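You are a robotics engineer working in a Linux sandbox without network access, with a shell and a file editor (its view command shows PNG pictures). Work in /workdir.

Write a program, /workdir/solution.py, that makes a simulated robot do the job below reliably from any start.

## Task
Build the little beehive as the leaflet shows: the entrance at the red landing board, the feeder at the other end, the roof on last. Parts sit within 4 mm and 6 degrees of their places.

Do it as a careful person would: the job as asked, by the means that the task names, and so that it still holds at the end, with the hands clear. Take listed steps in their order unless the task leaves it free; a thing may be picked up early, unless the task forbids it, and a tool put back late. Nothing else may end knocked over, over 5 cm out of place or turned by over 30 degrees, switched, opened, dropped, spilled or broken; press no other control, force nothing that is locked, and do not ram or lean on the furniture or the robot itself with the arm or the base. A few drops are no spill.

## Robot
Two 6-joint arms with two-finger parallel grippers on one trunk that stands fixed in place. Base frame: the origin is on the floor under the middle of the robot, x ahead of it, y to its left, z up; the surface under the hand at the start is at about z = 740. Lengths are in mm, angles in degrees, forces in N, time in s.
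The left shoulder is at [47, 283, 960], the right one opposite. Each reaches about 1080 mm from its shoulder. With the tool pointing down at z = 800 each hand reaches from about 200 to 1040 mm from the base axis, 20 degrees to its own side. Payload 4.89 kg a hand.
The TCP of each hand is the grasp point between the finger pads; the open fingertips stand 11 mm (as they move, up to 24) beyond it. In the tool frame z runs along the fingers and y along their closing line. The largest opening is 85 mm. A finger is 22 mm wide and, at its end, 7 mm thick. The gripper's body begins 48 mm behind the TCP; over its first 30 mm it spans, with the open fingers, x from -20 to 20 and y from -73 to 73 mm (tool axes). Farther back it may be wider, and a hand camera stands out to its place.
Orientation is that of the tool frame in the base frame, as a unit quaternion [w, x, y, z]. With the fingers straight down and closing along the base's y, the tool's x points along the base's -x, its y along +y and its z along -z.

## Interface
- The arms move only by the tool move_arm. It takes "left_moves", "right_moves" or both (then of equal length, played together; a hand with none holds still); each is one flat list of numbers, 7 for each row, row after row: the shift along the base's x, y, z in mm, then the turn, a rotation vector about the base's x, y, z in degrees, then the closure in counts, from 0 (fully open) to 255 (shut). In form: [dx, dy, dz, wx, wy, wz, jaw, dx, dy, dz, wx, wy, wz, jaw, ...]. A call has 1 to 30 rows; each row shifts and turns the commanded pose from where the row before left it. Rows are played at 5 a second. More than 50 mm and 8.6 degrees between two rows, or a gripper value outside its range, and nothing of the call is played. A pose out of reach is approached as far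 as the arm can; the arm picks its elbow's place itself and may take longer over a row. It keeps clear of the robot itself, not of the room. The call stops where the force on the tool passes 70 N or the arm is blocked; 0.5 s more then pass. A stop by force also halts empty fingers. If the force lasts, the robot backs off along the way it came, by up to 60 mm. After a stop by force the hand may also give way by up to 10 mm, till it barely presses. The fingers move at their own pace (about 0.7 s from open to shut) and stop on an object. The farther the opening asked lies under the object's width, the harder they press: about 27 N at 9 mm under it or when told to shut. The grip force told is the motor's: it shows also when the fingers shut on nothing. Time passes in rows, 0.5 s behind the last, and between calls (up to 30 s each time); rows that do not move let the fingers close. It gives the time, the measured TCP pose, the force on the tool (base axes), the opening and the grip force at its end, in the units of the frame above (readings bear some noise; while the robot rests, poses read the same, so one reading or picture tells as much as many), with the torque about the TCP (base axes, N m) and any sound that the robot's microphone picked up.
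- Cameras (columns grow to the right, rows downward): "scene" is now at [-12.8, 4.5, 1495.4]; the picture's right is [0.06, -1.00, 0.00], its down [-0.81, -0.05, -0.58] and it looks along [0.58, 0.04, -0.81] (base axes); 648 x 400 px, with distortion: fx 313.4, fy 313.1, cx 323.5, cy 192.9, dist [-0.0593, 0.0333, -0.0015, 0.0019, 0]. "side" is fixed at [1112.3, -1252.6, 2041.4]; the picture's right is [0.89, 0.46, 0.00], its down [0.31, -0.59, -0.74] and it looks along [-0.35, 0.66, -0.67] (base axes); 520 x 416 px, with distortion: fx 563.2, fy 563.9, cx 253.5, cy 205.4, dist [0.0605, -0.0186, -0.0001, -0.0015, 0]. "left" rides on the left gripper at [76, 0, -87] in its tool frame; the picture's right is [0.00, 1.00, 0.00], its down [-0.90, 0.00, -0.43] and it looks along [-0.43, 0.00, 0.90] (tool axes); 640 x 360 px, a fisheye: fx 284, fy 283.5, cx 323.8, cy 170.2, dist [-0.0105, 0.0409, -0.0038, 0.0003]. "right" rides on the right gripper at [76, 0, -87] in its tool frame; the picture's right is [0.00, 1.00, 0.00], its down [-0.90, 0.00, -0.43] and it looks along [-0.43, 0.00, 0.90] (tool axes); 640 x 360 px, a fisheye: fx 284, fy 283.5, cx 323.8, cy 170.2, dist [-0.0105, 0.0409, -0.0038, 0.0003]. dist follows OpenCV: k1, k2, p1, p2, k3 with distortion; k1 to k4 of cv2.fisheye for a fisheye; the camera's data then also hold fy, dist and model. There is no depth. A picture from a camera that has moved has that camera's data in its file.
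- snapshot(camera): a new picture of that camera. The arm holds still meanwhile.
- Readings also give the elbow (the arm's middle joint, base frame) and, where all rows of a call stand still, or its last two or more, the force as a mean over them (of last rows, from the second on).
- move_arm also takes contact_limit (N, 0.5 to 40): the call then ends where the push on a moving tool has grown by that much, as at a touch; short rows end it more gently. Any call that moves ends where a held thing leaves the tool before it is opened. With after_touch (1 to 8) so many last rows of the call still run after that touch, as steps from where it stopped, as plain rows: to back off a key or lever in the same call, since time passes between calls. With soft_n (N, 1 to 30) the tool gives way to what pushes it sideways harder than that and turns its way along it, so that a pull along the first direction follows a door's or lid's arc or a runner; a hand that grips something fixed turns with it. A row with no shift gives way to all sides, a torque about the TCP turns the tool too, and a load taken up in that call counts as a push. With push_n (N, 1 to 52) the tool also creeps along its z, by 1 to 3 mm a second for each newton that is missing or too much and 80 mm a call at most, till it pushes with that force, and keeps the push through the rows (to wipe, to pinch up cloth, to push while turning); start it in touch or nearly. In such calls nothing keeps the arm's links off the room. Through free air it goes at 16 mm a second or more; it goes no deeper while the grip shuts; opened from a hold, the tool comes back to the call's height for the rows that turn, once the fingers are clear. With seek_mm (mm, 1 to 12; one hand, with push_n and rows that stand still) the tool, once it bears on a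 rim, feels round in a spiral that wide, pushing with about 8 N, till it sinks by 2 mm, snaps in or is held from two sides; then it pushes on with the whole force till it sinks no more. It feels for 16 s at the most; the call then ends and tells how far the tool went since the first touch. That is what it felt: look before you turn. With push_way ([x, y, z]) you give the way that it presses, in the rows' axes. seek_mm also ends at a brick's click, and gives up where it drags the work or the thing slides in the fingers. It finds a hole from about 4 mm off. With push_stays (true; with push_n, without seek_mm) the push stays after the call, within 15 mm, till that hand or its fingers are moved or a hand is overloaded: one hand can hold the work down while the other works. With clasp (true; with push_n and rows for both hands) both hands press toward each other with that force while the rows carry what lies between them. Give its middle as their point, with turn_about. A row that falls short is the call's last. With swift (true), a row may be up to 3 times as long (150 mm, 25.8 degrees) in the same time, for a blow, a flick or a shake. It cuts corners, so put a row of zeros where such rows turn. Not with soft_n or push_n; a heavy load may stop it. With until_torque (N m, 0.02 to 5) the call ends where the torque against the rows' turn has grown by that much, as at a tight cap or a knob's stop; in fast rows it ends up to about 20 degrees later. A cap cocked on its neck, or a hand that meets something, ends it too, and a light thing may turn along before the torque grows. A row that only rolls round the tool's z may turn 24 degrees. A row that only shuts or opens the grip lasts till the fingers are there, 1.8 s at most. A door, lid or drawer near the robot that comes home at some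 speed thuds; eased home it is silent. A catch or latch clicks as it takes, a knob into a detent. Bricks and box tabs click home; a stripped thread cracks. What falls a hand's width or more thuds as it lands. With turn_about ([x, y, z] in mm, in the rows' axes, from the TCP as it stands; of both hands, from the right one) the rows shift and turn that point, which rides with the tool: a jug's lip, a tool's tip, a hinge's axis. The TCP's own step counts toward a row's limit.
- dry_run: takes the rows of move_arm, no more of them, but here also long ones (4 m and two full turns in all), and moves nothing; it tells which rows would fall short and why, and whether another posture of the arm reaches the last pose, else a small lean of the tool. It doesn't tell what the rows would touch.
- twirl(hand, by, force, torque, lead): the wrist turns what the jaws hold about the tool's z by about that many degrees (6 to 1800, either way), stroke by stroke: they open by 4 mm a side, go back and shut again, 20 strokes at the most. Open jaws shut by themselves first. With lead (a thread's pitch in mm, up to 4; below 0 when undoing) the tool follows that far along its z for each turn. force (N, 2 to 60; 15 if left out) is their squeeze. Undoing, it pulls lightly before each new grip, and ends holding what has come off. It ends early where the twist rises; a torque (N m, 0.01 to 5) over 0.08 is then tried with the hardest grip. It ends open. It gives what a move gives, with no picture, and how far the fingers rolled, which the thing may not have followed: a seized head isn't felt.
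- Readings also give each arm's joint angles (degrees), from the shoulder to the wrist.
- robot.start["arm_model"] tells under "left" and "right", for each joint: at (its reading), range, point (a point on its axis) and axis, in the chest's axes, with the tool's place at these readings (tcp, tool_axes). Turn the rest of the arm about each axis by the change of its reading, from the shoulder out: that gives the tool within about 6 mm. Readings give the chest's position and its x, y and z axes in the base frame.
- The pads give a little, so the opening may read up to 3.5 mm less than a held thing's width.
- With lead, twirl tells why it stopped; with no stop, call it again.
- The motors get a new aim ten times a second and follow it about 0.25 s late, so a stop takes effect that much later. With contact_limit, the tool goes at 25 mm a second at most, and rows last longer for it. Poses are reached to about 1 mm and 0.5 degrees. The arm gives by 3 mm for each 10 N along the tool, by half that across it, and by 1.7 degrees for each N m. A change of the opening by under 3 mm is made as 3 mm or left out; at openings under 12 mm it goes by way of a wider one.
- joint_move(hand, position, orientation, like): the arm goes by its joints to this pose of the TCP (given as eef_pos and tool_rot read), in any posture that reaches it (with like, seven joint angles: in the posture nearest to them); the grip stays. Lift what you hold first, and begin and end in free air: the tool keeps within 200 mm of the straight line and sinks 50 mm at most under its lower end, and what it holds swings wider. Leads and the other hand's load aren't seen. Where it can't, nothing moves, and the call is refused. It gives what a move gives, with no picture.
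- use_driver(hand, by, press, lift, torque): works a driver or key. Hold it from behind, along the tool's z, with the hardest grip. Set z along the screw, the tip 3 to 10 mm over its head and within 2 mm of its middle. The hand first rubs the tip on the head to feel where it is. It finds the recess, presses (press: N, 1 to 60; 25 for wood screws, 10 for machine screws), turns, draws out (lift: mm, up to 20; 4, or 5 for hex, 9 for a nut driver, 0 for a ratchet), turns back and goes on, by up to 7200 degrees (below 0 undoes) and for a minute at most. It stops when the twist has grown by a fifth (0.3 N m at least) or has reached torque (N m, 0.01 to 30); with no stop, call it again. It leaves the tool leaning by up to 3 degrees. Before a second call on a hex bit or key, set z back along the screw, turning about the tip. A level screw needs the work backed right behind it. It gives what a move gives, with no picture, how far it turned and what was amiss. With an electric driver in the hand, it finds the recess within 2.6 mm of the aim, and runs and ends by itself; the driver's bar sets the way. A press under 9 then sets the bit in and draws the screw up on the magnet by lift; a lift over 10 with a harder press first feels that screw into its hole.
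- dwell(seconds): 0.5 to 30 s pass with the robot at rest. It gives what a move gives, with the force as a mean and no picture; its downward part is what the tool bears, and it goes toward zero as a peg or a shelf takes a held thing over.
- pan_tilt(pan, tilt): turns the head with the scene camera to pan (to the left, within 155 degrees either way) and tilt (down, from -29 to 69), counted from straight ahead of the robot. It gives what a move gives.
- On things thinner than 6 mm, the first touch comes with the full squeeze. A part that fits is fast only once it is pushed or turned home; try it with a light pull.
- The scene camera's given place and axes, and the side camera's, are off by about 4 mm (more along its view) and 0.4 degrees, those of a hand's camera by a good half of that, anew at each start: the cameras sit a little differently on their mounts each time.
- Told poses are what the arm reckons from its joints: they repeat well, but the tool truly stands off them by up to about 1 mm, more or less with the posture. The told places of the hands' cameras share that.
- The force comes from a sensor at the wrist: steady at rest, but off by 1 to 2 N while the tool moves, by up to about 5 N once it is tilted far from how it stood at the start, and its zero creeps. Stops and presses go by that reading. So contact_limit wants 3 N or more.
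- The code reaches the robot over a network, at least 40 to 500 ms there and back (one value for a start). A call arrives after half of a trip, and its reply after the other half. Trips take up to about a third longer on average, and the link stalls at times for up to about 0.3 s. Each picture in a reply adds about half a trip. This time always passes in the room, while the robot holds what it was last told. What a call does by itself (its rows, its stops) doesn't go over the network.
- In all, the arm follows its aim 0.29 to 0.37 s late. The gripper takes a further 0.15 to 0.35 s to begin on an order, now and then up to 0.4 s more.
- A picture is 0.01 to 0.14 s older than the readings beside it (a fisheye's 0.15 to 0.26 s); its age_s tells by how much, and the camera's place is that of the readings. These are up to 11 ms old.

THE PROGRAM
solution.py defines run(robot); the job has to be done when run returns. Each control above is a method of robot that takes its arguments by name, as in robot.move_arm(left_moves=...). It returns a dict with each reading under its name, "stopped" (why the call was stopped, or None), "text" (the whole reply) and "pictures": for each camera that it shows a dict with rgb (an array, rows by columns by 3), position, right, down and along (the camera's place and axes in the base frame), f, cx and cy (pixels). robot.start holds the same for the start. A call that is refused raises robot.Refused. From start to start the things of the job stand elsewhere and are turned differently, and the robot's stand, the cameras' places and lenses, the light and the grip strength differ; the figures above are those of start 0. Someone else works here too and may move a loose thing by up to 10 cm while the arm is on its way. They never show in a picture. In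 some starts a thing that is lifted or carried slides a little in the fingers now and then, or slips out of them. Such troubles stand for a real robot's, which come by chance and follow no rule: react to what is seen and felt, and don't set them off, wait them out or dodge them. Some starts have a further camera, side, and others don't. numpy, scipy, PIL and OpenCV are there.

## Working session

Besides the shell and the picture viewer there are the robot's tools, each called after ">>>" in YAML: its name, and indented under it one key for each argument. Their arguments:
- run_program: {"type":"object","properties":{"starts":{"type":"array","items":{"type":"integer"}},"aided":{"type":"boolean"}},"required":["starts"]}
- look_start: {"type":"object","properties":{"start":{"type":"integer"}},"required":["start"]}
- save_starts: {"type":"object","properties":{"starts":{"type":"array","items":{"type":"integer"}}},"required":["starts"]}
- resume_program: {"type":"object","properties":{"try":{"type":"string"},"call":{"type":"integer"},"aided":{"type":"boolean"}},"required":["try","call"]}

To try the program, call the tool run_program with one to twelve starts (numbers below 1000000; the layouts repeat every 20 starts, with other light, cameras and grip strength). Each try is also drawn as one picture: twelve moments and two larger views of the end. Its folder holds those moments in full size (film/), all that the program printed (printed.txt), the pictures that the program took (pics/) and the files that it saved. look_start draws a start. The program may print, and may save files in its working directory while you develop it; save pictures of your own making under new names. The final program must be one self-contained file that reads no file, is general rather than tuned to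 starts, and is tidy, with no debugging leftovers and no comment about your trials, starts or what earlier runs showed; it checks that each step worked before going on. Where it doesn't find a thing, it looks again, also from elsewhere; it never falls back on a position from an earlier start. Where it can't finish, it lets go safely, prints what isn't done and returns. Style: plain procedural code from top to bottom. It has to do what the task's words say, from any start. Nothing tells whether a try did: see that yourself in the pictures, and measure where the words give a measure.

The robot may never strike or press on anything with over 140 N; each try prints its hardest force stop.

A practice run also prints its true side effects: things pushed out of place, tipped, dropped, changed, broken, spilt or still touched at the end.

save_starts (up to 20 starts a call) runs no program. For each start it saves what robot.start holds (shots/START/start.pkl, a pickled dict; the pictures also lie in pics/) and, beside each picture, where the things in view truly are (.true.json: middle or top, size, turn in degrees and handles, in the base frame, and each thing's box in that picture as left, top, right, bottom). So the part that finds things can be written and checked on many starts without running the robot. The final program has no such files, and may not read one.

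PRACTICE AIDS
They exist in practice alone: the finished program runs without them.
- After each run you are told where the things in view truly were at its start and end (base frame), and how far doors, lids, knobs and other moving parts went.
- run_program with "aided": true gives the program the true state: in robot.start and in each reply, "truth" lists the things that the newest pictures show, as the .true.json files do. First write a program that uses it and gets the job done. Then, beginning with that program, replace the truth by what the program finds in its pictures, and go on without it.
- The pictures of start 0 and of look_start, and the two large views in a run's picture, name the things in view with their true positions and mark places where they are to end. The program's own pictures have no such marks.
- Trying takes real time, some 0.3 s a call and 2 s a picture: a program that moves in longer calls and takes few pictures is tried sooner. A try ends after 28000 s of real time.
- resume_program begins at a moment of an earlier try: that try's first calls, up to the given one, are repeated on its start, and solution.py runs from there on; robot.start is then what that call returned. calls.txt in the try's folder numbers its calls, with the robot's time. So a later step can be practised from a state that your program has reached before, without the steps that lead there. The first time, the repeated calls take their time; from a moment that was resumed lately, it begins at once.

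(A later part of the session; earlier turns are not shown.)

View /workdir/dev/s258.png

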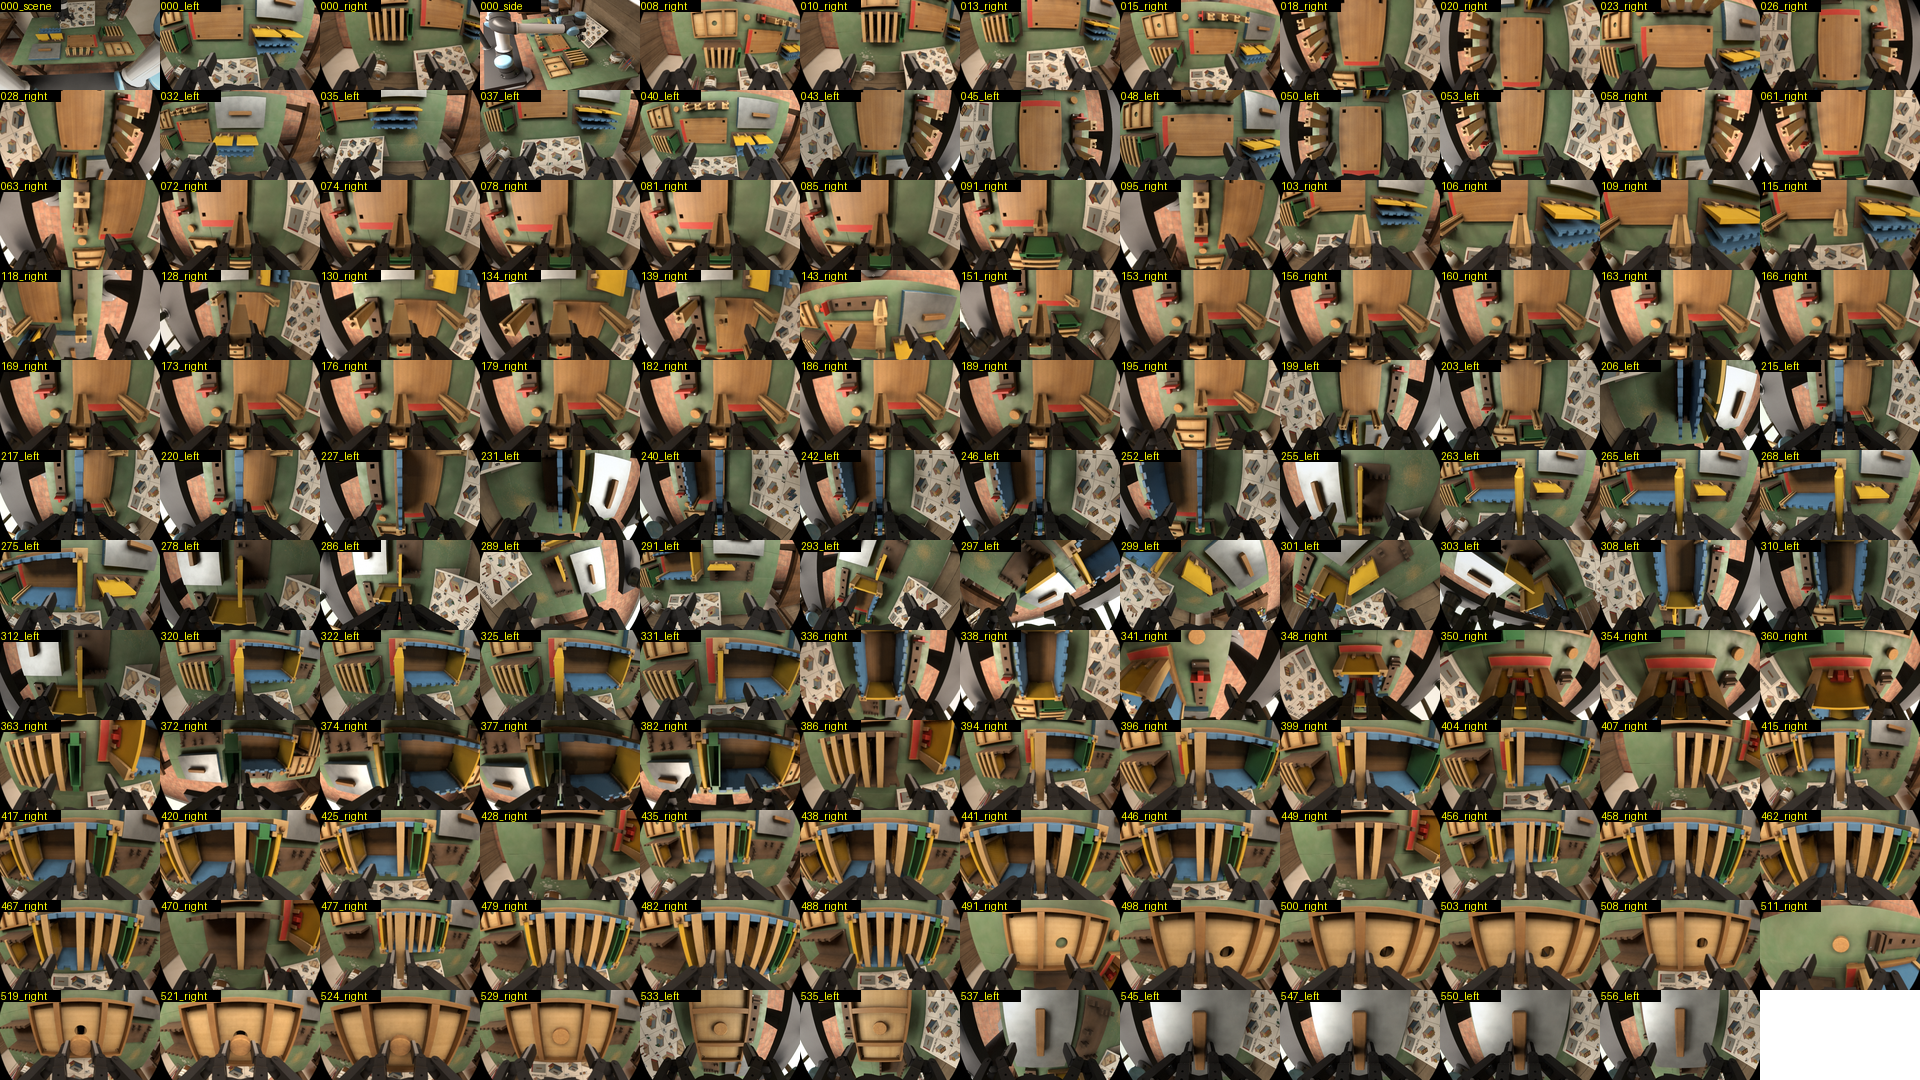

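View /workdir/dev/s249.png

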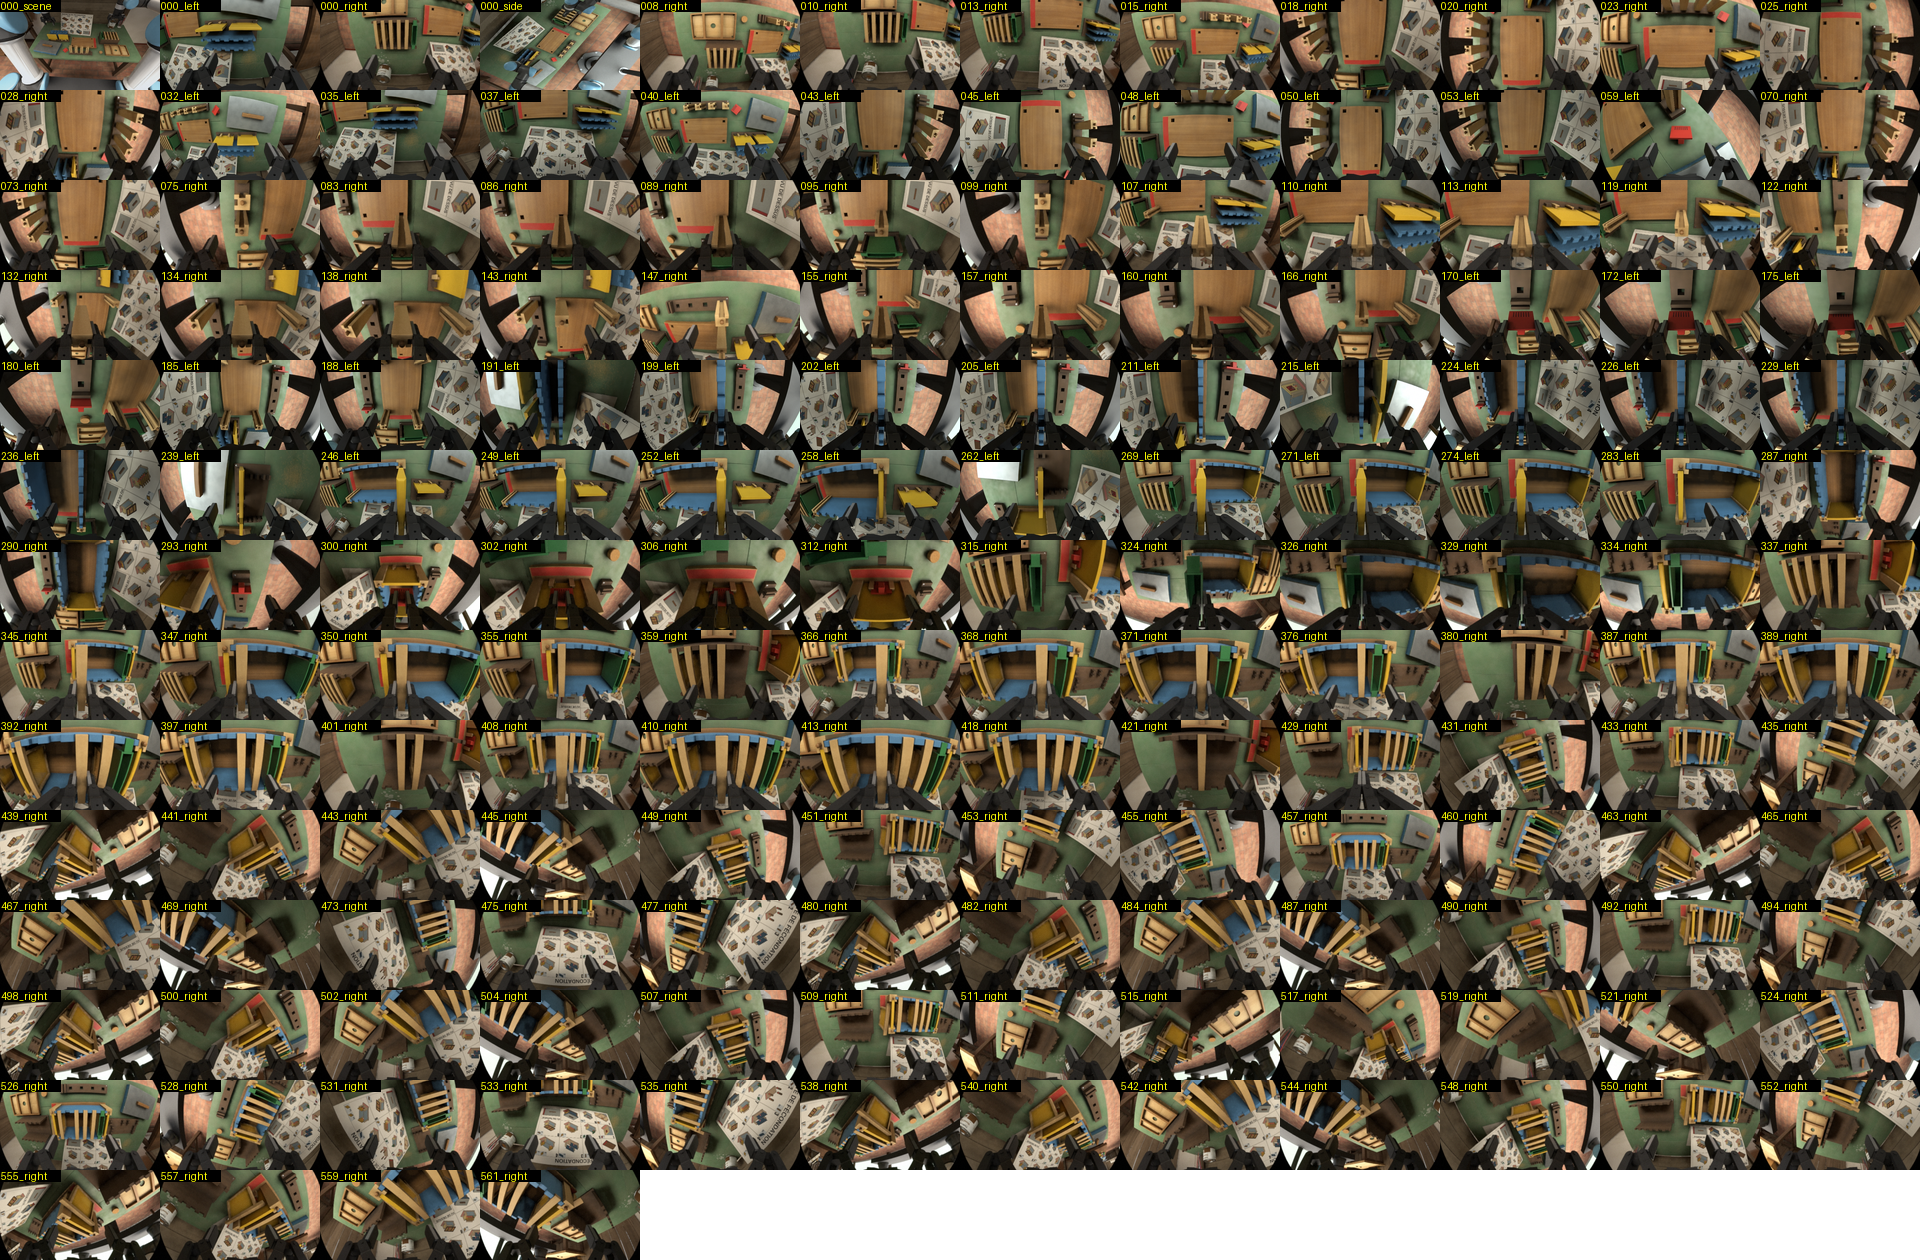

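```bash
cd /workdir && cat src/70_plan.py src/20_models.py
```

```text
# ---------------------------------------------------------------- choosing the hand, the part and the grip

LUG_SEAT = WALL_HEIGHT - NOTCH_DEPTH
STEPS = ([("post", shift(i * HALF_LENGTH, j * HALF_WIDTH) @ turn(z=90 * k)) for k, (i, j) in enumerate(CORNERS)]
         + [("side wall", shift(y=s * HALF_WIDTH)) for s in (-1, 1)]
         + [("plain wall", shift(-HALF_LENGTH) @ turn(z=90)), ("entrance wall", shift(HALF_LENGTH) @ turn(z=90)),
            ("slide", shift(HALF_LENGTH + 7.5) @ turn(z=90)),
            ("feeder", shift(NOTCHES[0], 0, LUG_SEAT - 85) @ turn(z=90))]
         + [("frame", shift(NOTCHES[k], 0, LUG_SEAT - 83) @ turn(z=90)) for k in (5, 1, 2, 3, 4)]
         + [("crown board", shift(z=WALL_HEIGHT)), ("cork", shift(z=WALL_HEIGHT - 0.5)),
            ("roof", shift(z=WALL_HEIGHT - 6.5))])

# For each kind: the height over its seat at which it begins to engage, and the turns that leave it the same.
FITS = {"post": (16, (0,)), "side wall": (110, (0, 180)), "plain wall": (110, (0, 180)), "entrance wall": (110, (0,)),
        "slide": (32, (0,)), "feeder": (NOTCH_DEPTH, (0, 180)), "frame": (NOTCH_DEPTH, (0, 180)),
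        "crown board": (9, (0, 180)), "cork": (12.5, (0, 90, 180, 270)), "roof": (30, (0, 180))}
RELEASE = 4.5  # how much wider than a part the fingers open to let it go


def pads_at(point, yaw, tilt=0.0):
    return shift(*point) @ turn(z=yaw) @ turn(y=tilt) @ DOWN


def make_grip(pads, depth, width, play, drop=0.0, cost=0.0, slack=np.inf):
    """A hold on a part: the pads meet it over this depth round their pose, and come in with play on each side of its
    width. With drop, the part is let go that far over its seat, because the fingers have no room lower down. A part
    that slides in the fingers by more than the slack is taken anew. The hand comes from so far back."""
    pose = pads @ shift(z=depth / 2 - tip_reach(width))
    return {"pads": pads, "pose": pose, "approach": pose, "swing": [], "depth": depth, "width": width,
            "opening": width + 2 * play, "drop": drop, "cost": cost, "slack": slack, "back": max(45, depth + 17)}


def grips_of(kind):
    """The holds with which a part of this kind can be fitted."""
    if kind == "post":
        return ([make_grip(pads_at((0, 0, WALL_HEIGHT - depth / 2), yaw), depth, 28, 7, cost=cost)
                 for depth, cost in ((40, 0), (28, 2)) for yaw in (0, 90, 180, 270)]
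                + [make_grip(pads_at((0, 0, 92), yaw, tilt), 14, 28, 5, cost=8 + abs(tilt) / 30)
                   for yaw in (0, 90, 180, 270) for tilt in (-45, -30, 30, 45)])
    if kind == "slide":
        return [make_grip(pads_at((0, -16.5, 38.5), 90, -tilt), 15, 14, 3.5, cost=tilt / 20) for tilt in (11, 14, 17, 20)]
    if kind == "feeder":
        return [make_grip(pads_at((0, s * 10.5, 94 - depth / 2), yaw), depth, 3, 2.8, cost=cost)
                for depth, cost in ((32, 0), (24, 2)) for s in (-1, 1) for yaw in (0, 180)]
    if kind == "frame":
        return [make_grip(pads_at((0, 0, 92 - depth / 2), yaw), depth, 16, 3, drop, cost=drop)
                for depth, drop in ((18, 0), (10.5, 5.5)) for yaw in (0, 180)]
    if kind == "crown board":
        return [make_grip(pads_at((s * 52, 0, 17), yaw, tilt), 14 - abs(tilt) / 3, 14, 7, cost=abs(tilt) / 5)
                for s in (-1, 1) for yaw in (90, 270) for tilt in (0, -15, 15)]
    if kind == "cork":
        return [make_grip(pads_at((0, 0, 17), yaw, tilt), 11, 38, 6, cost=abs(tilt) / 10)
                for yaw in range(0, 360, 30) for tilt in (0, 20)]
    if kind == "roof":
        return [make_grip(pads_at((0, 0, 49), yaw, tilt), 19 - abs(tilt) / 3, 20, 7, cost=abs(tilt) / 5)
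                for yaw in (0, 180) for tilt in (0, -15, 15)]
    aside = 72 if kind == "side wall" else 40
    grips = [make_grip(pads_at((x, 0, WALL_HEIGHT - depth / 2), yaw), depth, 10, 6,
                       cost=cost + abs(x) / 6, slack=depth - 14)
             for depth, cost in ((42, 0), (32, 2), (24, 4)) for yaw in (0, 180) for x in (0, -aside, aside)]
    return grips + slanted_grips(kind, grips)


def edge_grips():
    """Holds on the slide's side edges, from behind: for a slide that lies where its tab can't be gripped."""
    return [make_grip(pads_at((0, 0, height), yaw, side * lean), 13, 50, 3.5, drop, cost=lean / 30 + drop / 10)
            for height, drop in ((33, 3), (24, 9)) for yaw, side in ((90, 1), (270, -1))
            for lean in (0, 15, 30, 45, 57, 70)]


def slanted(grip, boxes, slant, side):
    """This hold on a wall that lies flat: the hand comes at a slant and reaches under the rim with one finger.
    As it rises along the swing, the wall turns about its far rim into line with the fingers."""
    angle, width, rim = np.radians(slant), grip["width"], grip["pads"] @ shift(z=-grip["depth"] / 2)
    length = apply(inv(rim), corners_of(boxes))[:, 2].max()
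    reach = (grip["depth"] - width * np.tan(angle)) * np.cos(angle)  # of the fingertips beyond the rim
    gap = (width + reach * np.sin(angle)) / np.cos(angle)
    approach = shift(y=-side * width / 2) @ turn(x=side * slant) @ shift(0, side * gap / 2, reach - tip_reach(gap))
    swing = [rim @ shift(0, side * (length * np.sin(a) + up), length * (1 - np.cos(a))) @ approach
             for a, up in ((0.35 * angle, 0), (0.7 * angle, 0), (angle, 0), (angle, 12))]
    return dict(grip, approach=rim @ approach, swing=swing, opening=gap + 7, cost=grip["cost"] + 6 + slant / 10)


def slanted_grips(kind, grips):
    return [slanted(grip, MODELS[kind]["boxes"], slant, side) for grip in grips for slant in (20, 35, 45, 55)
            for side in (-1, 1) if "wall" in kind and grip["depth"] == 32 and 20 <= grip["opening"] <= 22]


def piece_grips(boxes, axes):
    """Holds across each narrow one of the boxes, with the tool turned to these axes. Those that meet it with
    little of the pads, or far from the whole's middle, cost more."""
    grips, middle = [], shift(*corners_of(boxes).mean(0))
    for low, high in np.sort(apply(inv(axes), boxes.transpose(0, 2, 1)), 1):
        places = low[0] - 3, low[0] + 8, (low[0] + high[0]) / 2, high[0] - 8, high[0] + 3
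        for x, depth, play in product(places, (32, 24, 14, 8.5, 4), (5, 2) if high[1] - low[1] < 40 else ()):
            pads = axes @ shift(x, (low[1] + high[1]) / 2, low[2] + depth / 2)
            patch = min(x + 11, high[0]) - max(x - 11, low[0]), min(depth, high[2] - low[2])
            cost = (40 + distance(pads, middle)) / np.sqrt(np.prod(patch)) + 3 / play
            grips.append(make_grip(pads, depth, high[1] - low[1], play, cost=cost))
    return grips


def rough_grips(part):
    """Holds from above on a part that lies awkwardly, which leave room for the other hand to take it over."""
    def gap_to(pose, boxes, tool, opening):
        return separation(tool, hand_boxes(opening), pose, boxes, -60 * tool[:3, 2])

    kind, grips = part["kind"], []
    boxes = MODELS["post's ends" if kind == "post" else kind]["boxes"]
    for axes in Rotation.create_group("O").as_rotvec(degrees=True):
        grips += piece_grips(boxes, turn(*axes))
    others = [other for other in grips_of(kind) if not other["swing"]]
    return [grip for grip in grips + slanted_grips(kind, grips)
            if lean_of(part["pose"] @ grip["approach"]) > 120 > lean_of(grip["pose"])
            and gap_to(np.eye(4), boxes, grip["approach"], grip["opening"]) > 1
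            and gap_to(np.eye(4), boxes, grip["pose"], grip["width"] + 1) > 0
            and any(gap_to(grip["pose"], hand_boxes(grip["opening"]), other["pose"], other["opening"]) > 8
                    for other in others)]


def loose_parts(kind):
    return [thing for thing in THINGS if thing["kind"] == kind and not thing["hand"]]


def all_but(part):
    return [thing for thing in THINGS if thing is not part]


def unlike(kind):
    return [thing for thing in THINGS if thing["kind"] != kind]


def side_of(hand):
    return 1 if hand == "left" else -1


def other_than(hand):
    return "right" if hand == "left" else "left"


def free_hands():
    return [hand for hand in HANDS if not held_by(hand)]


def awkwardness(pose, opening, back, obstacles):
    """The cost of bringing the hand to this pose: infinite without room, else growing with narrowness and wrist turn."""
    if lean_of(pose) < 105:
        return np.inf
    boxes, up = hand_boxes(opening), (0, 0, 200)
    gap = min(clearance(start, boxes, obstacles, sweep)
              for start, sweep in ((pose, -back * pose[:3, 2]), (pose, up), (pose @ shift(z=-back), up)))
    return 12 / (gap + 1) + np.linalg.norm(step_of(pose @ inv(DOWN))[3:]) / 180 if gap > 0.3 else np.inf


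def crossing(hand, pose):
    """The cost of having the hand's wrist on the other arm's side."""
    return max(0, -side_of(hand) * apply(pose, (0, 0, -250))[1] / 150) ** 2


def ways(parts, grips, base, seats, obstacles, burden):
    """The ways to bring one of the parts to one of the seats on the base, the easiest first: hand, part, grip and seat,
    with the tool's first and last pose. The burden names the hands that may do it, each with a further cost.
    A part that is its own base is only to be lifted."""
    options = []
    for grip in grips:
        holding = grip["approach" if any(part is base for part in parts) else "pose"]
        ends = [shift(z=grip["drop"]) @ base["pose"] @ seat @ holding for seat in seats]
        end_costs = [awkwardness(end, grip["width"] + RELEASE, grip["back"], obstacles) for end in ends]
        for part in parts:
            start = part["pose"] @ grip["approach"]
            cost = grip["cost"] + awkwardness(start, grip["opening"], grip["back"], all_but(part))
            for hand in burden:
                bother = burden[hand] + 10 * part.get("missed by", []).count(hand)
                for seat, end, end_cost in zip(seats, ends, end_costs):
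                    total = cost + end_cost + bother + crossing(hand, start) + crossing(hand, end)
                    options.append((total, (hand, part, grip, seat), (start, end)))
    for cost, option, poses in sorted(options, key=lambda entry: entry[0]):
        if cost < np.inf and all(can_reach(option[0], shift(z=up) @ pose, obstacles)
                                 for pose in poses for up in (0, 150)):
            yield option, poses


def choose(parts, grips, base, seats, obstacles, burden=None):
    """The easiest of the ways that the robot finds clear, or None. Its hand becomes the working one."""
    burden = burden or {hand: hand != STATE["working"] for hand in free_hands()}
    return next((option for option, poses in ways(parts, grips, base, seats, obstacles, burden)
                 if take_over(option[0]) and way_is_clear(option[0], *poses)), None)


# ---------------------------------------------------------------- the kit and the hand
# The hive's frame lies on the floor board, midway between the mortises, x toward the entrance.
# Each part's frame lies at the middle of its foot, x along its length and z up.

FLOOR_HEIGHT = 24.0
HALF_LENGTH, HALF_WIDTH = 118.0, 67.0  # from the hive's middle to a post's
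WALL_HEIGHT = 110.0
NOTCHES = (-90.0, -54.0, -18.0, 18.0, 54.0, 90.0)
NOTCH_DEPTH = 9.5
CORNERS = ((1, 1), (-1, 1), (-1, -1), (1, -1))
MORTISES = [outline(14.6, 14.6, 0, i * HALF_LENGTH, j * HALF_WIDTH, 1.5) for i, j in CORNERS]

RAILS = [box(s * 20, s * 32, -15, -11, 0, 32) for s in (-1, 1)] + [box(s * 26, s * 32, -11, -5, 0, 32) for s in (-1, 1)]
NOTCH_EDGES = [line((x0, y, z0), (x1, y, z1)) for y in (-5, 5)
               for x0, z0, x1, z1 in ((-17, 0, -17, 11), (-17, 11, 17, 11), (17, 11, 17, 0))]
FRAME_BARS = [slab(144, 16, 83, 92), slab(102, 12, 0, 6)] + [slab(7, 15, 6, 83, s * 47.5) for s in (-1, 1)]
COMB = slab(89, 2, 6, 83)
CORK_RIMS = [circle(18.9, 21.2), circle(18.9, 8.8), circle(13, 0)]
END_WALL_RACK, SIDE_WALL_RACK = ([slab(length, 46, -8, 0)] + [slab(16, 8, 0, 24, i * peg, j * 10) for i, j in CORNERS]
                                 for length, peg in ((140, 46), (278, 97)))
POST_SLOTS = (-33.0, -91.0, -149.0, -207.0)  # from the slide's holder

MODELS = {
    "floor": shape([], MORTISES + [outline(305.5, 174, 0, 14.75), outline(26.5, 169, 0, 153.1)],
                   [slab(305.5, 174, -FLOOR_HEIGHT, 0, 14.75)]),
    "landing board": shape([slab(26.5, 169, -1, 0)]),
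    "post": shape([box(-8, 14, -8, 14, 0, 110), box(-14, -8, 5.5, 14, 0, 110), box(5.5, 14, -14, -8, 0, 110),
                   box(-14, -5.5, -14, -5.5, 0, 110)], plain=[slab(14, 14, -16, 0), slab(7, 7, 110, 119)]),
    "post's ends": shape([slab(14, 14, -16, 0)], [circle(4, 119)], [slab(28, 28, 0, 110)]),
    "side wall": shape([slab(219, 10, 0, WALL_HEIGHT - NOTCH_DEPTH)]
                       + [slab(18.3, 10, 0, WALL_HEIGHT, x) for x in (-72, -36, 0, 36, 72)]
                       + [box(s * 98.8, s * 109.5, -5, 5, 0, WALL_HEIGHT) for s in (-1, 1)]),
    "plain wall": shape([slab(117, 10, 0, WALL_HEIGHT)]),
    "entrance wall": shape([slab(117, 10, 11, WALL_HEIGHT)]
                           + [box(s * 17, s * 58.5, -5, 5, 0, 11) for s in (-1, 1)] + RAILS),
    "rails": shape(RAILS, plain=[slab(117, 10, 0, WALL_HEIGHT)]),
    "notch": shape([], NOTCH_EDGES, [slab(117, 10, 11, WALL_HEIGHT)]),
    "slide": shape([slab(50, 4.5, 0, 46), box(-7, 7, -19.5, -2, 26.5, 46)]),
    "feeder": shape([slab(102, 3, 0, 94, 0, s * 10.5) for s in (-1, 1)] + [slab(3, 24, 0, 94, s * 49.5) for s in (-1, 1)]
                    + [slab(102, 24, 0, 3)] + [box(s * 51, s * 72, -8, 8, 85, 94) for s in (-1, 1)]),
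    "frame": shape(FRAME_BARS[:1], plain=FRAME_BARS[1:] + [COMB]),
    "lying frame": shape(FRAME_BARS),
    "comb": shape([], [shape(FRAME_BARS)["edges"]], [COMB]),
    "crown board": shape([slab(264, 162, 0, 8)] + [slab(264, 8, 8, 24, 0, s * 77) for s in (-1, 1)]
                         + [slab(8, 162, 8, 24, s * 128) for s in (-1, 1)]
                         + [slab(14, 146, 8, 24, s * 52) for s in (-1, 1)], [circle(15.2, 8)]),
    "cork": shape([], CORK_RIMS[:2], disc(18, 9, 21) + disc(14, 0, 9)),
    "lying cork": shape([], CORK_RIMS, disc(18, 9, 21) + disc(14, 0, 9)),
    "roof": shape([slab(281.5, 179.5, 30.5, 36.5), slab(120, 20, 36.5, 58.5)]
                  + [slab(281.5, 7, 0, 30.5, 0, s * 86.25) for s in (-1, 1)]
                  + [slab(7, 165.5, 0, 30.5, s * 137.25) for s in (-1, 1)], [outline(267.5, 165.5, 30.5)]),
    "post rack": shape([box(s * 3, s * 11, -24, 24, 0, 20) for s in (-1, 1)],
                       [outline(14.6, 14.6, 0, x, 0, 1.5) for x in POST_SLOTS] + [outline(261, 48, 0, -102.5)],
                       [slab(261, 48, -18, 0, -102.5)]),
    "rack": shape([]),
    "leaflet": shape([slab(421, 2, 0, 297)]),
    "leaflet's foot": shape([], [line((-210, -1, 0), (210, -1, 0))], [slab(421, 2, 0, 30)]),
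    "shoulder": shape([], plain=[box(-200, 60, -60, 60, -60, 250)]),
    "joint": shape([], plain=disc(55, -55, 55)),
    "table": shape([], plain=[slab(3000, 3000, -40, 0)]),
}

# For each kind of part: how many there are, its colour, the heights of its foot over the table in its rack
# or standing free, and the rack's boxes around it.
KINDS = {
    "post": (4, "wood", (18,), []),
    "plain wall": (1, "yellow", (8,), END_WALL_RACK),
    "entrance wall": (1, "yellow", (8,), END_WALL_RACK),
    "side wall": (2, "blue", (8,), SIDE_WALL_RACK),
    "frame": (5, "wood", (14,), [slab(10, 108, -14, 91, s * 67) for s in (-1, 1)]),
    "feeder": (1, "green", (12, 0), []),
    "crown board": (1, "wood", (0,), []),
    "roof": (1, "grey and blue", (0,), []),
    "cork": (1, "wood", (0,), []),
    "slide": (1, "red", (18,), []),
}

HAND_BODY = ([box(-20, 20, -40, 40, -95, -54), box(-57, -30, -20, 20, -114, -70)] + disc(40, -200, -82)
             + disc(55, -300, -190))
HAND_CAMERA = [box(58, 94, -16, 16, -106, -72), box(30, 70, -12, 12, -114, -94)]


def tip_reach(opening):
    """How far the fingertips stand beyond the TCP at this opening."""
    swing = 5.8 + opening / 2
    return -32.6 + np.sqrt(57.0 ** 2 - (swing - 12.0) ** 2)


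def finger_boxes(opening):
    half, tip = opening / 2, tip_reach(opening)
    boxes = []
    for s in (-1, 1):
        boxes += [box(-11, 11, s * half, s * (half + 7.5), tip - 37.5, tip),
                  box(-11, 11, s * half, s * (half + 14), tip - 50, tip - 6.5),
                  box(-14, 14, s * half, s * (half + 32), tip - 55, tip - 36)]
        for part in np.linspace(0, 0.75, 4):
            inner = max(half * (1 - part - 0.25), min(half, 8))
            outer = (half + 32) + (part + 0.25) * (max(half + 32, 66) - half - 32)
            low = tip - 52
            boxes.append(box(-20, 20, s * inner, s * outer, low + (-75 - low) * (part + 0.25), low + (-75 - low) * part))
    return boxes


def hand_boxes(opening):
    return np.array(finger_boxes(opening) + HAND_BODY + HAND_CAMERA, float)
```

```bash
cd /workdir && cat src/60_motion.py src/75_survey.py
```

```text
# ---------------------------------------------------------------- moving the arms

HANDS = ("left", "right")
DOWN = turn(y=180)  # fingers down, the camera toward the robot
WIDEST = 85.3
STATE = {}  # the robot, its last reading, the openings last asked for, the hive and the hand at work
THINGS = []  # all that is known to be on the bench or in a hand


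def call(name, **arguments):
    """Uses a control of the robot. Gives the reason if it was stopped or refused."""
    try:
        STATE["reading"] = getattr(STATE["robot"], name)(**arguments)
    except STATE["robot"].Refused as refusal:
        return str(refusal) or "refused"
    return STATE["reading"]["stopped"]


def tool_pose(hand):
    w, x, y, z = STATE["reading"][hand + "_tool_rot"]
    pose = shift(*STATE["reading"][hand + "_eef_pos"])
    pose[:3, :3] = Rotation.from_quat([x, y, z, w]).as_matrix()
    return pose


def grip_width(hand):
    return STATE["reading"][hand + "_grip_width"]


def arm_posture(hand, joints):
    """The tool's pose, and the joints' points and axes, at these joint angles."""
    model, chest = STATE["robot"].start["arm_model"][hand], STATE["chest"]
    pose, points, axes = chest, [], []
    for angle, at, point, axis in zip(joints, model["at"], np.array(model["point"]), np.array(model["axis"])):
        points.append(apply(pose, point))
        axes.append(pose[:3, :3] @ axis)
        pose = pose @ shift(*point) @ turn(*(axis * (angle - at))) @ shift(*-point)
    tool = shift(*model["tcp"])
    tool[:3, :3] = Rotation.from_matrix(np.transpose(model["tool_axes"])).as_matrix()
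    return pose @ tool, np.array(points), np.array(axes)


def joints_for(hand, goal):
    """The joint angles that give this tool pose in the arm's usual posture, or None."""
    model = STATE["robot"].start["arm_model"][hand]
    joints = vec(*model["at"])
    for _ in range(25):
        tool, points, axes = arm_posture(hand, joints)
        miss = np.r_[goal[:3, 3] - tool[:3, 3], 300 * (goal[:3, 2] - tool[:3, 2])]
        if np.linalg.norm(miss) < 0.3:
            about = axes[-1] @ np.cross(tool[:3, 0], goal[:3, 0])
            joints[-1] = wrap(joints[-1] + np.degrees(np.arctan2(about, tool[:3, 0] @ goal[:3, 0])))
            return joints
        slopes = np.c_[np.cross(axes, tool[:3, 3] - points), 300 * np.cross(axes, tool[:3, 2])][:-1]
        step = np.degrees(np.linalg.solve(slopes @ slopes.T + 25 * np.eye(len(slopes)), slopes @ miss))
        joints[:-1] += step / max(1, np.abs(step).max() / 20)
    return None


def can_reach(hand, goal, obstacles=()):
    """True if the arm's joints allow this tool pose, and the obstacles leave its forearm and wrist room there."""
    joints = joints_for(hand, goal)
    if joints is None:
        return False
    low, high = np.transpose(STATE["robot"].start["arm_model"][hand]["range"])
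    low[-2], high[-2] = 15, 165  # a straight wrist would flip over
    elbow, *wrist = arm_posture(hand, joints)[1][-4:-1]
    links = [(elbow, wrist[0] - elbow), (wrist[0], wrist[1] - wrist[0])]
    return ((((joints > low + 1.5) & (joints < high - 1.5)) | (low == high)).all()
            and all(clearance(shift(*start), MODELS["joint"]["boxes"], obstacles, way) > 0 for start, way in links))


def route(hand, start, goal, step=40.0):
    """Poses along a straight line, eased at both ends. Large turns go the way that the wrist's range allows."""
    way, spin = goal[:3, 3] - start[:3, 3], step_of(goal @ inv(start))[3:]
    parts = np.linspace(0, 1, 41)
    turns = [turn(*(spin * part)) @ start for part in parts]
    first, last = (joints_for(hand, pose) if np.linalg.norm(spin) > 10 else None for pose in (start, goal))
    if first is not None and last is not None:
        turns = [arm_posture(hand, first + (last - first) * part)[0] for part in parts]
    turns = Rotation.from_matrix([pose[:3, :3] for pose in [start] + turns[1:-1] + [goal]])
    angle = np.degrees((turns[1:] * turns[:-1].inv()).magnitude()).max() * (len(parts) - 1)
    count = int(np.ceil(max(np.linalg.norm(way) / step, angle / 7.5, 1e-6)))
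    pace = np.r_[0.5, np.ones(count), 0.4] if count > 1 else np.ones(1)
    along = np.minimum(np.cumsum(pace) / pace.sum(), 1)
    poses = [shift(*(start[:3, 3] + way * part)) for part in along]
    for pose, axes in zip(poses, Slerp(parts, turns)(along).as_matrix()):
        pose[:3, :3] = axes
    return poses


def rows_through(hand, poses):
    """The argument of move_arm or dry_run that takes the tool from where it is through these poses."""
    jaw = np.clip(round(255 * (1 - STATE["opening"][hand] / WIDEST)), 0, 255)
    rows = [np.r_[after[:3, 3] - before[:3, 3], step_of(after @ inv(before))[3:], jaw]
            for before, after in zip([tool_pose(hand)] + poses, poses)]
    return {hand + "_moves": np.ravel(rows).tolist()}


def play(hand, poses, opening=None, **options):
    """Moves the tool through these poses, one for each row. Gives the reason if it didn't get there."""
    if opening is not None:
        STATE["opening"][hand] = opening
    for first in range(0, len(poses), 30):
        stretch = poses[first:first + 30]
        stopped = call("move_arm", **rows_through(hand, stretch), **options)
        if stopped or distance(tool_pose(hand), stretch[-1]) > 4:
            return stopped or "fell short"
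    return None


def move(hand, goals, step=40.0, rest=0, opening=None, **options):
    """Moves straight from goal to goal, then rests for so many rows."""
    poses = [tool_pose(hand)]
    for goal in goals:
        if np.abs(step_of(inv(poses[-1]) @ goal)).max() > 0.01:
            poses += route(hand, poses[-1], goal, step)
    return play(hand, poses[1:] + poses[-1:] * rest, opening, **options)


def set_jaws(hand, opening):
    move(hand, [], rest=4, opening=opening)


def held_by(hand):
    return next((thing for thing in THINGS if thing["hand"] == hand), None)


def clearance(pose, boxes, things, sweep=(0, 0, 0), enough=30.0):
    """The least gap between boxes at a pose, moving by the sweep, and the things that stand on the bench."""
    sweep, least = vec(*sweep), enough
    radius = np.linalg.norm(np.abs(boxes).max((0, 2))) + np.linalg.norm(sweep) / 2
    for thing in things:
        others, middle = thing["model"]["boxes"], apply(inv(thing["pose"]), [pose[:3, 3] + sweep / 2])
        if not thing["hand"] and depth_outside(others, middle)[0] < radius + least:
            least = min(least, separation(pose, boxes, thing["pose"], others, sweep))
    return least


def room_around(hand, pose, sweep=(0, 0, 0)):
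    """The least gap between the bench's things and the hand with its load."""
    gap, load = clearance(pose, hand_boxes(grip_width(hand)), THINGS, sweep), held_by(hand)
    return min(gap, clearance(pose @ load["pose"], load["model"]["boxes"], THINGS, sweep)) if load else gap


def at_height(pose, z):
    return shift(z=z - pose[2, 3]) @ pose


def cruising_height(hand, start, goal):
    """The height at which the hand and its load clear all that is known between these poses."""
    across = route(hand, start, goal, 25)
    for height in max(start[2, 3], goal[2, 3]) + np.arange(0, 300, 20):
        if all(room_around(hand, at_height(pose, height)) > 20 for pose in across):
            break
    return height


def shoulder_at(hand, pose):
    """The housing of the arm's shoulder with the tool at this pose, as a list of one or none."""
    joints = joints_for(hand, pose)
    if joints is None:
        return []
    inner, outer = arm_posture(hand, joints)[1][:2]
    return [make_thing("shoulder", shift(*outer) @ turn(z=np.degrees(np.arctan2(*(outer - inner)[1::-1]))))]


def way_out(hand, pose):
    """The stops from this pose to one from which the hand's load can rise past the arm's own shoulder."""
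    load, outer = held_by(hand), pose
    while load and clearance(outer @ load["pose"], load["model"]["boxes"], shoulder_at(hand, outer), (0, 0, 250)) < 30:
        outer = shift(20) @ outer
    if outer is pose:
        return [pose]
    height = cruising_height(hand, pose, outer)
    return [pose, at_height(pose, height), at_height(outer, height)]


def within_reach(hand, pose):
    """The pose, drawn toward the shoulder if the arm doesn't reach that far."""
    shoulder = apply(STATE["chest"], STATE["robot"].start["arm_model"][hand]["point"][0])
    inward = unit((shoulder - pose[:3, 3]) * vec(1, 1, 0))
    drawn = [shift(*(inward * way)) @ pose for way in range(0, 200, 20)]
    return next((nearer for nearer in drawn if can_reach(hand, nearer)), pose)


def travel(hand, goal, opening=None, rest=3):
    """Goes up, across and down to the goal, clear of all that is known."""
    first, last = way_out(hand, tool_pose(hand)), way_out(hand, goal)[::-1]
    height = cruising_height(hand, first[-1], last[0])
    across = [within_reach(hand, at_height(pose, height)) for pose in (first[-1], last[0])]
    return move(hand, first + across + last, 45, rest, opening)


def with_room(pose, boxes):
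    """The pose, raised as far as these boxes on it need to have room."""
    for up in range(0, 300, 15):
        if clearance(shift(z=up) @ pose, boxes, THINGS, (0, 0, 200)) > 4:
            break
    return shift(z=up) @ pose


def way_is_clear(hand, start, end):
    """Asks the robot whether the hand gets to the start and on to the end without meeting a limit or the robot itself."""
    poses, height = [tool_pose(hand)], max(start[2, 3], end[2, 3]) + 150
    for goal in (at_height(poses[0], height), at_height(start, height), start,
                 at_height(start, height), at_height(end, height), end):
        poses += route(hand, poses[-1], goal)[::-8][::-1]
    return "fall short" not in STATE["robot"].dry_run(**rows_through(hand, poses[1:]))["text"]


def look(hand):
    """A view from the camera of a hand at rest."""
    picture = STATE["robot"].snapshot(camera=hand)["pictures"][hand]
    return make_view(hand, picture, STATE["reading"][hand + "_eef_pos"], grip_width(hand))


def begin(robot):
    STATE.update(robot=robot, reading=robot.start, chest=shift(*robot.start["chest position"]), working=None,
                 opening={hand: WIDEST for hand in HANDS})
    THINGS.clear()
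    for camera in MOUNT:
        MOUNT[camera], GAINS[camera] = np.eye(4), np.ones(3)


# ---------------------------------------------------------------- surveying the bench

def table_height():
    return STATE["hive"]["pose"][2, 3] - FLOOR_HEIGHT


def over_hive(x, y, z):
    return shift(*(STATE["hive"]["pose"][:3, 3] + vec(x, y, z)))


def park(hand):
    """Moves the hand aside, by its joints if the straight way fails. True if it got there."""
    goal = shift(430, side_of(hand) * 600, table_height() + 340) @ DOWN
    if travel(hand, goal, rest=0):
        call("joint_move", hand=hand, position=goal[:3, 3].tolist(), orientation=[0, 0, 1, 0],
             like=list(STATE["robot"].start["arm_model"][hand]["at"]))
    return distance(tool_pose(hand), goal) < 50


def take_over(hand):
    """Makes this hand the working one. False if the other can't move aside."""
    if STATE["working"] in (hand, None) or park(STATE["working"]):
        STATE["working"] = hand
    return STATE["working"] == hand


def looks_from(hand, poses):
    views = []
    for pose in poses if take_over(hand) else []:
        while room_around(hand, pose) < 15:
            pose = shift(z=20) @ pose
        if can_reach(hand, pose) and not travel(hand, pose, None if held_by(hand) else WIDEST):
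            views.append(look(hand))
    return views


def find_floor(views, area, model):
    """The floor board, with what stands on it, found by its red landing board."""
    found = []
    for _, pose in proposals(views, MODELS["landing board"], "red", [shift(z=FLOOR_HEIGHT)], area, 2)[0]:
        for yaw in (0, 180):
            hive = dict(make_thing("floor", pose @ turn(z=yaw) @ shift(-153.1)), model=model)
            found.append((fit(hive, views, (6, 6, 0.1, 0.01, 0.01, 3)).mean(), hive))
    support, hive = max(found, key=lambda entry: entry[0], default=(0, None))
    return hive if support > 0.2 else None


def first_sight():
    """Finds the floor board with the head's camera, turning the head if need be."""
    picture = STATE["robot"].start["pictures"]["scene"]
    for pan, tilt in ((0, 55), (25, 50), (-25, 50), (0, 40), (0, 68)):
        hive = find_floor([make_view("scene", picture)], ((150, 1000), (-600, 600), 740), MODELS["floor"])
        if hive:
            return hive
        call("pan_tilt", pan=pan, tilt=tilt)
        picture = STATE["robot"].snapshot(camera="scene")["pictures"]["scene"]
    return None


def bench_area():
    x, y = STATE["hive"]["pose"][:2, 3]
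    return (x - 260, x + 330), (y - 580, y + 580), table_height()


def survey_with(hand):
    """Views of the hand's half of the bench. Its camera is calibrated on the floor board."""
    hive, side = STATE["hive"], side_of(hand)
    for _ in range(3):
        views = looks_from(hand, [over_hive(x, side * y, 310) @ DOWN
                                  for x, y in ((-110, 340), (70, 340), (70, 100), (-110, 100))])
        close = looks_from(hand, [over_hive(0, 0, 170) @ turn(z=side * yaw) @ turn(y=tilt) @ DOWN
                                  for yaw, tilt in ((90, 0), (90, 25), (0, 20), (-90, 25), (-90, 0))])
        MOUNT[hand] = np.eye(4)
        fit(hive, views + close, (8, 8, 3, 0.01, 0.01, 1.5))
        calibrate(hand, views + close, hive)
        hive.update({"pose": upright(hive["pose"]), "measured by": hand})
        if all(fit(dict(hive), [view], (0.5, 0.5, 0.5, 0, 0, 0.2)).mean() > 0.3 for view in close):
            break
        hive.update(find_floor(close[-2:], bench_area(), hive["model"]) or {})
    balance_colours(views + close, hive)
    return views + close[1::2]


def survey():
    """Finds the leaflet, the parts and their racks."""
    for hand in HANDS:
        move(hand, [at_height(tool_pose(hand), max(tool_pose(hand)[2, 3], STATE["hive"]["pose"][2, 3] + 310))])
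        park(hand)
    views = survey_with("right") + survey_with("left")
    THINGS.append(make_thing("table", shift(z=table_height())))
    THINGS.extend(find_leaflet(views, bench_area(), THINGS))
    for kind, (count, *_) in KINDS.items():
        parts = find(kind, views, bench_area(), THINGS, count)
        THINGS.extend(parts + racks_of(parts, table_height()))
    THINGS.extend(find_post_rack(loose_parts("post"), views, THINGS))


def looks_around(hand, pose):
    """Close views of the pose's origin from four sides of its z axis."""
    return looks_from(hand, [pose @ turn(z=yaw) @ turn(y=-20) @ DOWN @ shift(z=-140) for yaw in (135, 45, -45, -135)])


def hand_near(point):
    """The free hand that best looks at this point."""
    return max(free_hands(), key=lambda hand: side_of(hand) * point[1] + 100 * (hand == STATE["working"]))


def area_around(point, radius):
    return (point[0] - radius, point[0] + radius), (point[1] - radius, point[1] + radius), table_height()


def confirmed(kind, guess, views):
    """Looks closely at what may be a part of this kind. True, and the part is known from then on, if it is one."""
    middle = middle_of(guess)
    THINGS.append(guess)
    close = looks_around(hand_near(middle), shift(*middle))
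    THINGS.pop()
    views = [claim_edges(view, THINGS) for view in close] + nearest_views(views, middle, 1)
    parts = [identify(kind, guess["pose"], views, THINGS, True)]
    parts += find(kind, views, area_around(middle, 50), THINGS, 1, True)
    parts = [identify(kind, part["pose"], views, THINGS, True) for part in parts]
    part = max(parts, key=lambda part: (part["match"] - CHANCE) * np.sqrt(part["samples"]))
    lowest = apply(part["pose"], corners_of(part["model"]["boxes"]))[:, 2].min()
    is_there = part["match"] > 0.29 and lowest > table_height() - 4 and is_plausible(part, THINGS, True)
    if is_there and part["kind"] == kind:
        THINGS.append(dict(part, strayed=True))
        return True
    return False


def search_for(kind, last_seen=None):
    """Looks for one more part of a kind, first near where it was last seen, then on each patch of the bench."""
    places = [over_hive(x, y, 0) for x, y in product((-70, 140), (0, -380, 380))]
    if last_seen is not None:
        places = sorted([last_seen] + places, key=lambda place: distance(place, last_seen))
    for x, y, _ in [place[:3, 3] for place in places]:
        above = shift(max(x, STATE["hive"]["pose"][0, 3] - 110), y, table_height() + 320)
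        poses = [above @ turn(z=yaw) @ DOWN for yaw in (70, 0, -70)]
        views = [claim_edges(view, THINGS) for view in looks_from(hand_near((x, y)), poses)]
        if any(confirmed(kind, part, views) for part in find(kind, views, area_around((x, y), 200), THINGS, 3, True)):
            return True
    return False


def best_fit(thing, poses, views, spread, pivot=np.eye(4)):
    """The support and the pose of the best among the fits that begin at these poses."""
    trials = [dict(thing, pose=pose) for pose in poses]
    supports = [fit(trial, views, spread, all_but(thing), pivot).mean() for trial in trials]
    return max(supports), trials[np.argmax(supports)]["pose"]


def adjust(base, views):
    """Corrects the pose of the hive or of a rack. False if the views show that it isn't about there."""
    support, pose = best_fit(base, [base["pose"]], views, (1.2, 1.2, 0.1, 0.01, 0.01, 0.3))
    far_support, far_pose = best_fit(base, [base["pose"]], views, (6, 6, 0.1, 0.01, 0.01, 2))
    if far_support > support + 0.08:
        support, pose = far_support, far_pose
    if support > 0.28:
        base["pose"] = pose
    return support > 0.28 or support == 0


def measure_hive(hand):
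    """Each arm reckons its poses a little differently, so the hand measures the hive for itself."""
    hive = STATE["hive"]
    if hive["measured by"] == hand:
        return
    for height in max(hive["model"]["boxes"][:, 2].max() + 90, 170), 320, 320:
        views = looks_from(hand, [over_hive(0, 0, height) @ turn(z=yaw) @ DOWN for yaw in (90, -90)])
        if adjust(hive, views):
            fit(hive, views, (0.5, 0.5, 0.7, 0.01, 0.01, 0.2), THINGS, search=False)
            break
        hive.update(find_floor(views, bench_area(), hive["model"]) or {})
    hive["measured by"] = hand
```

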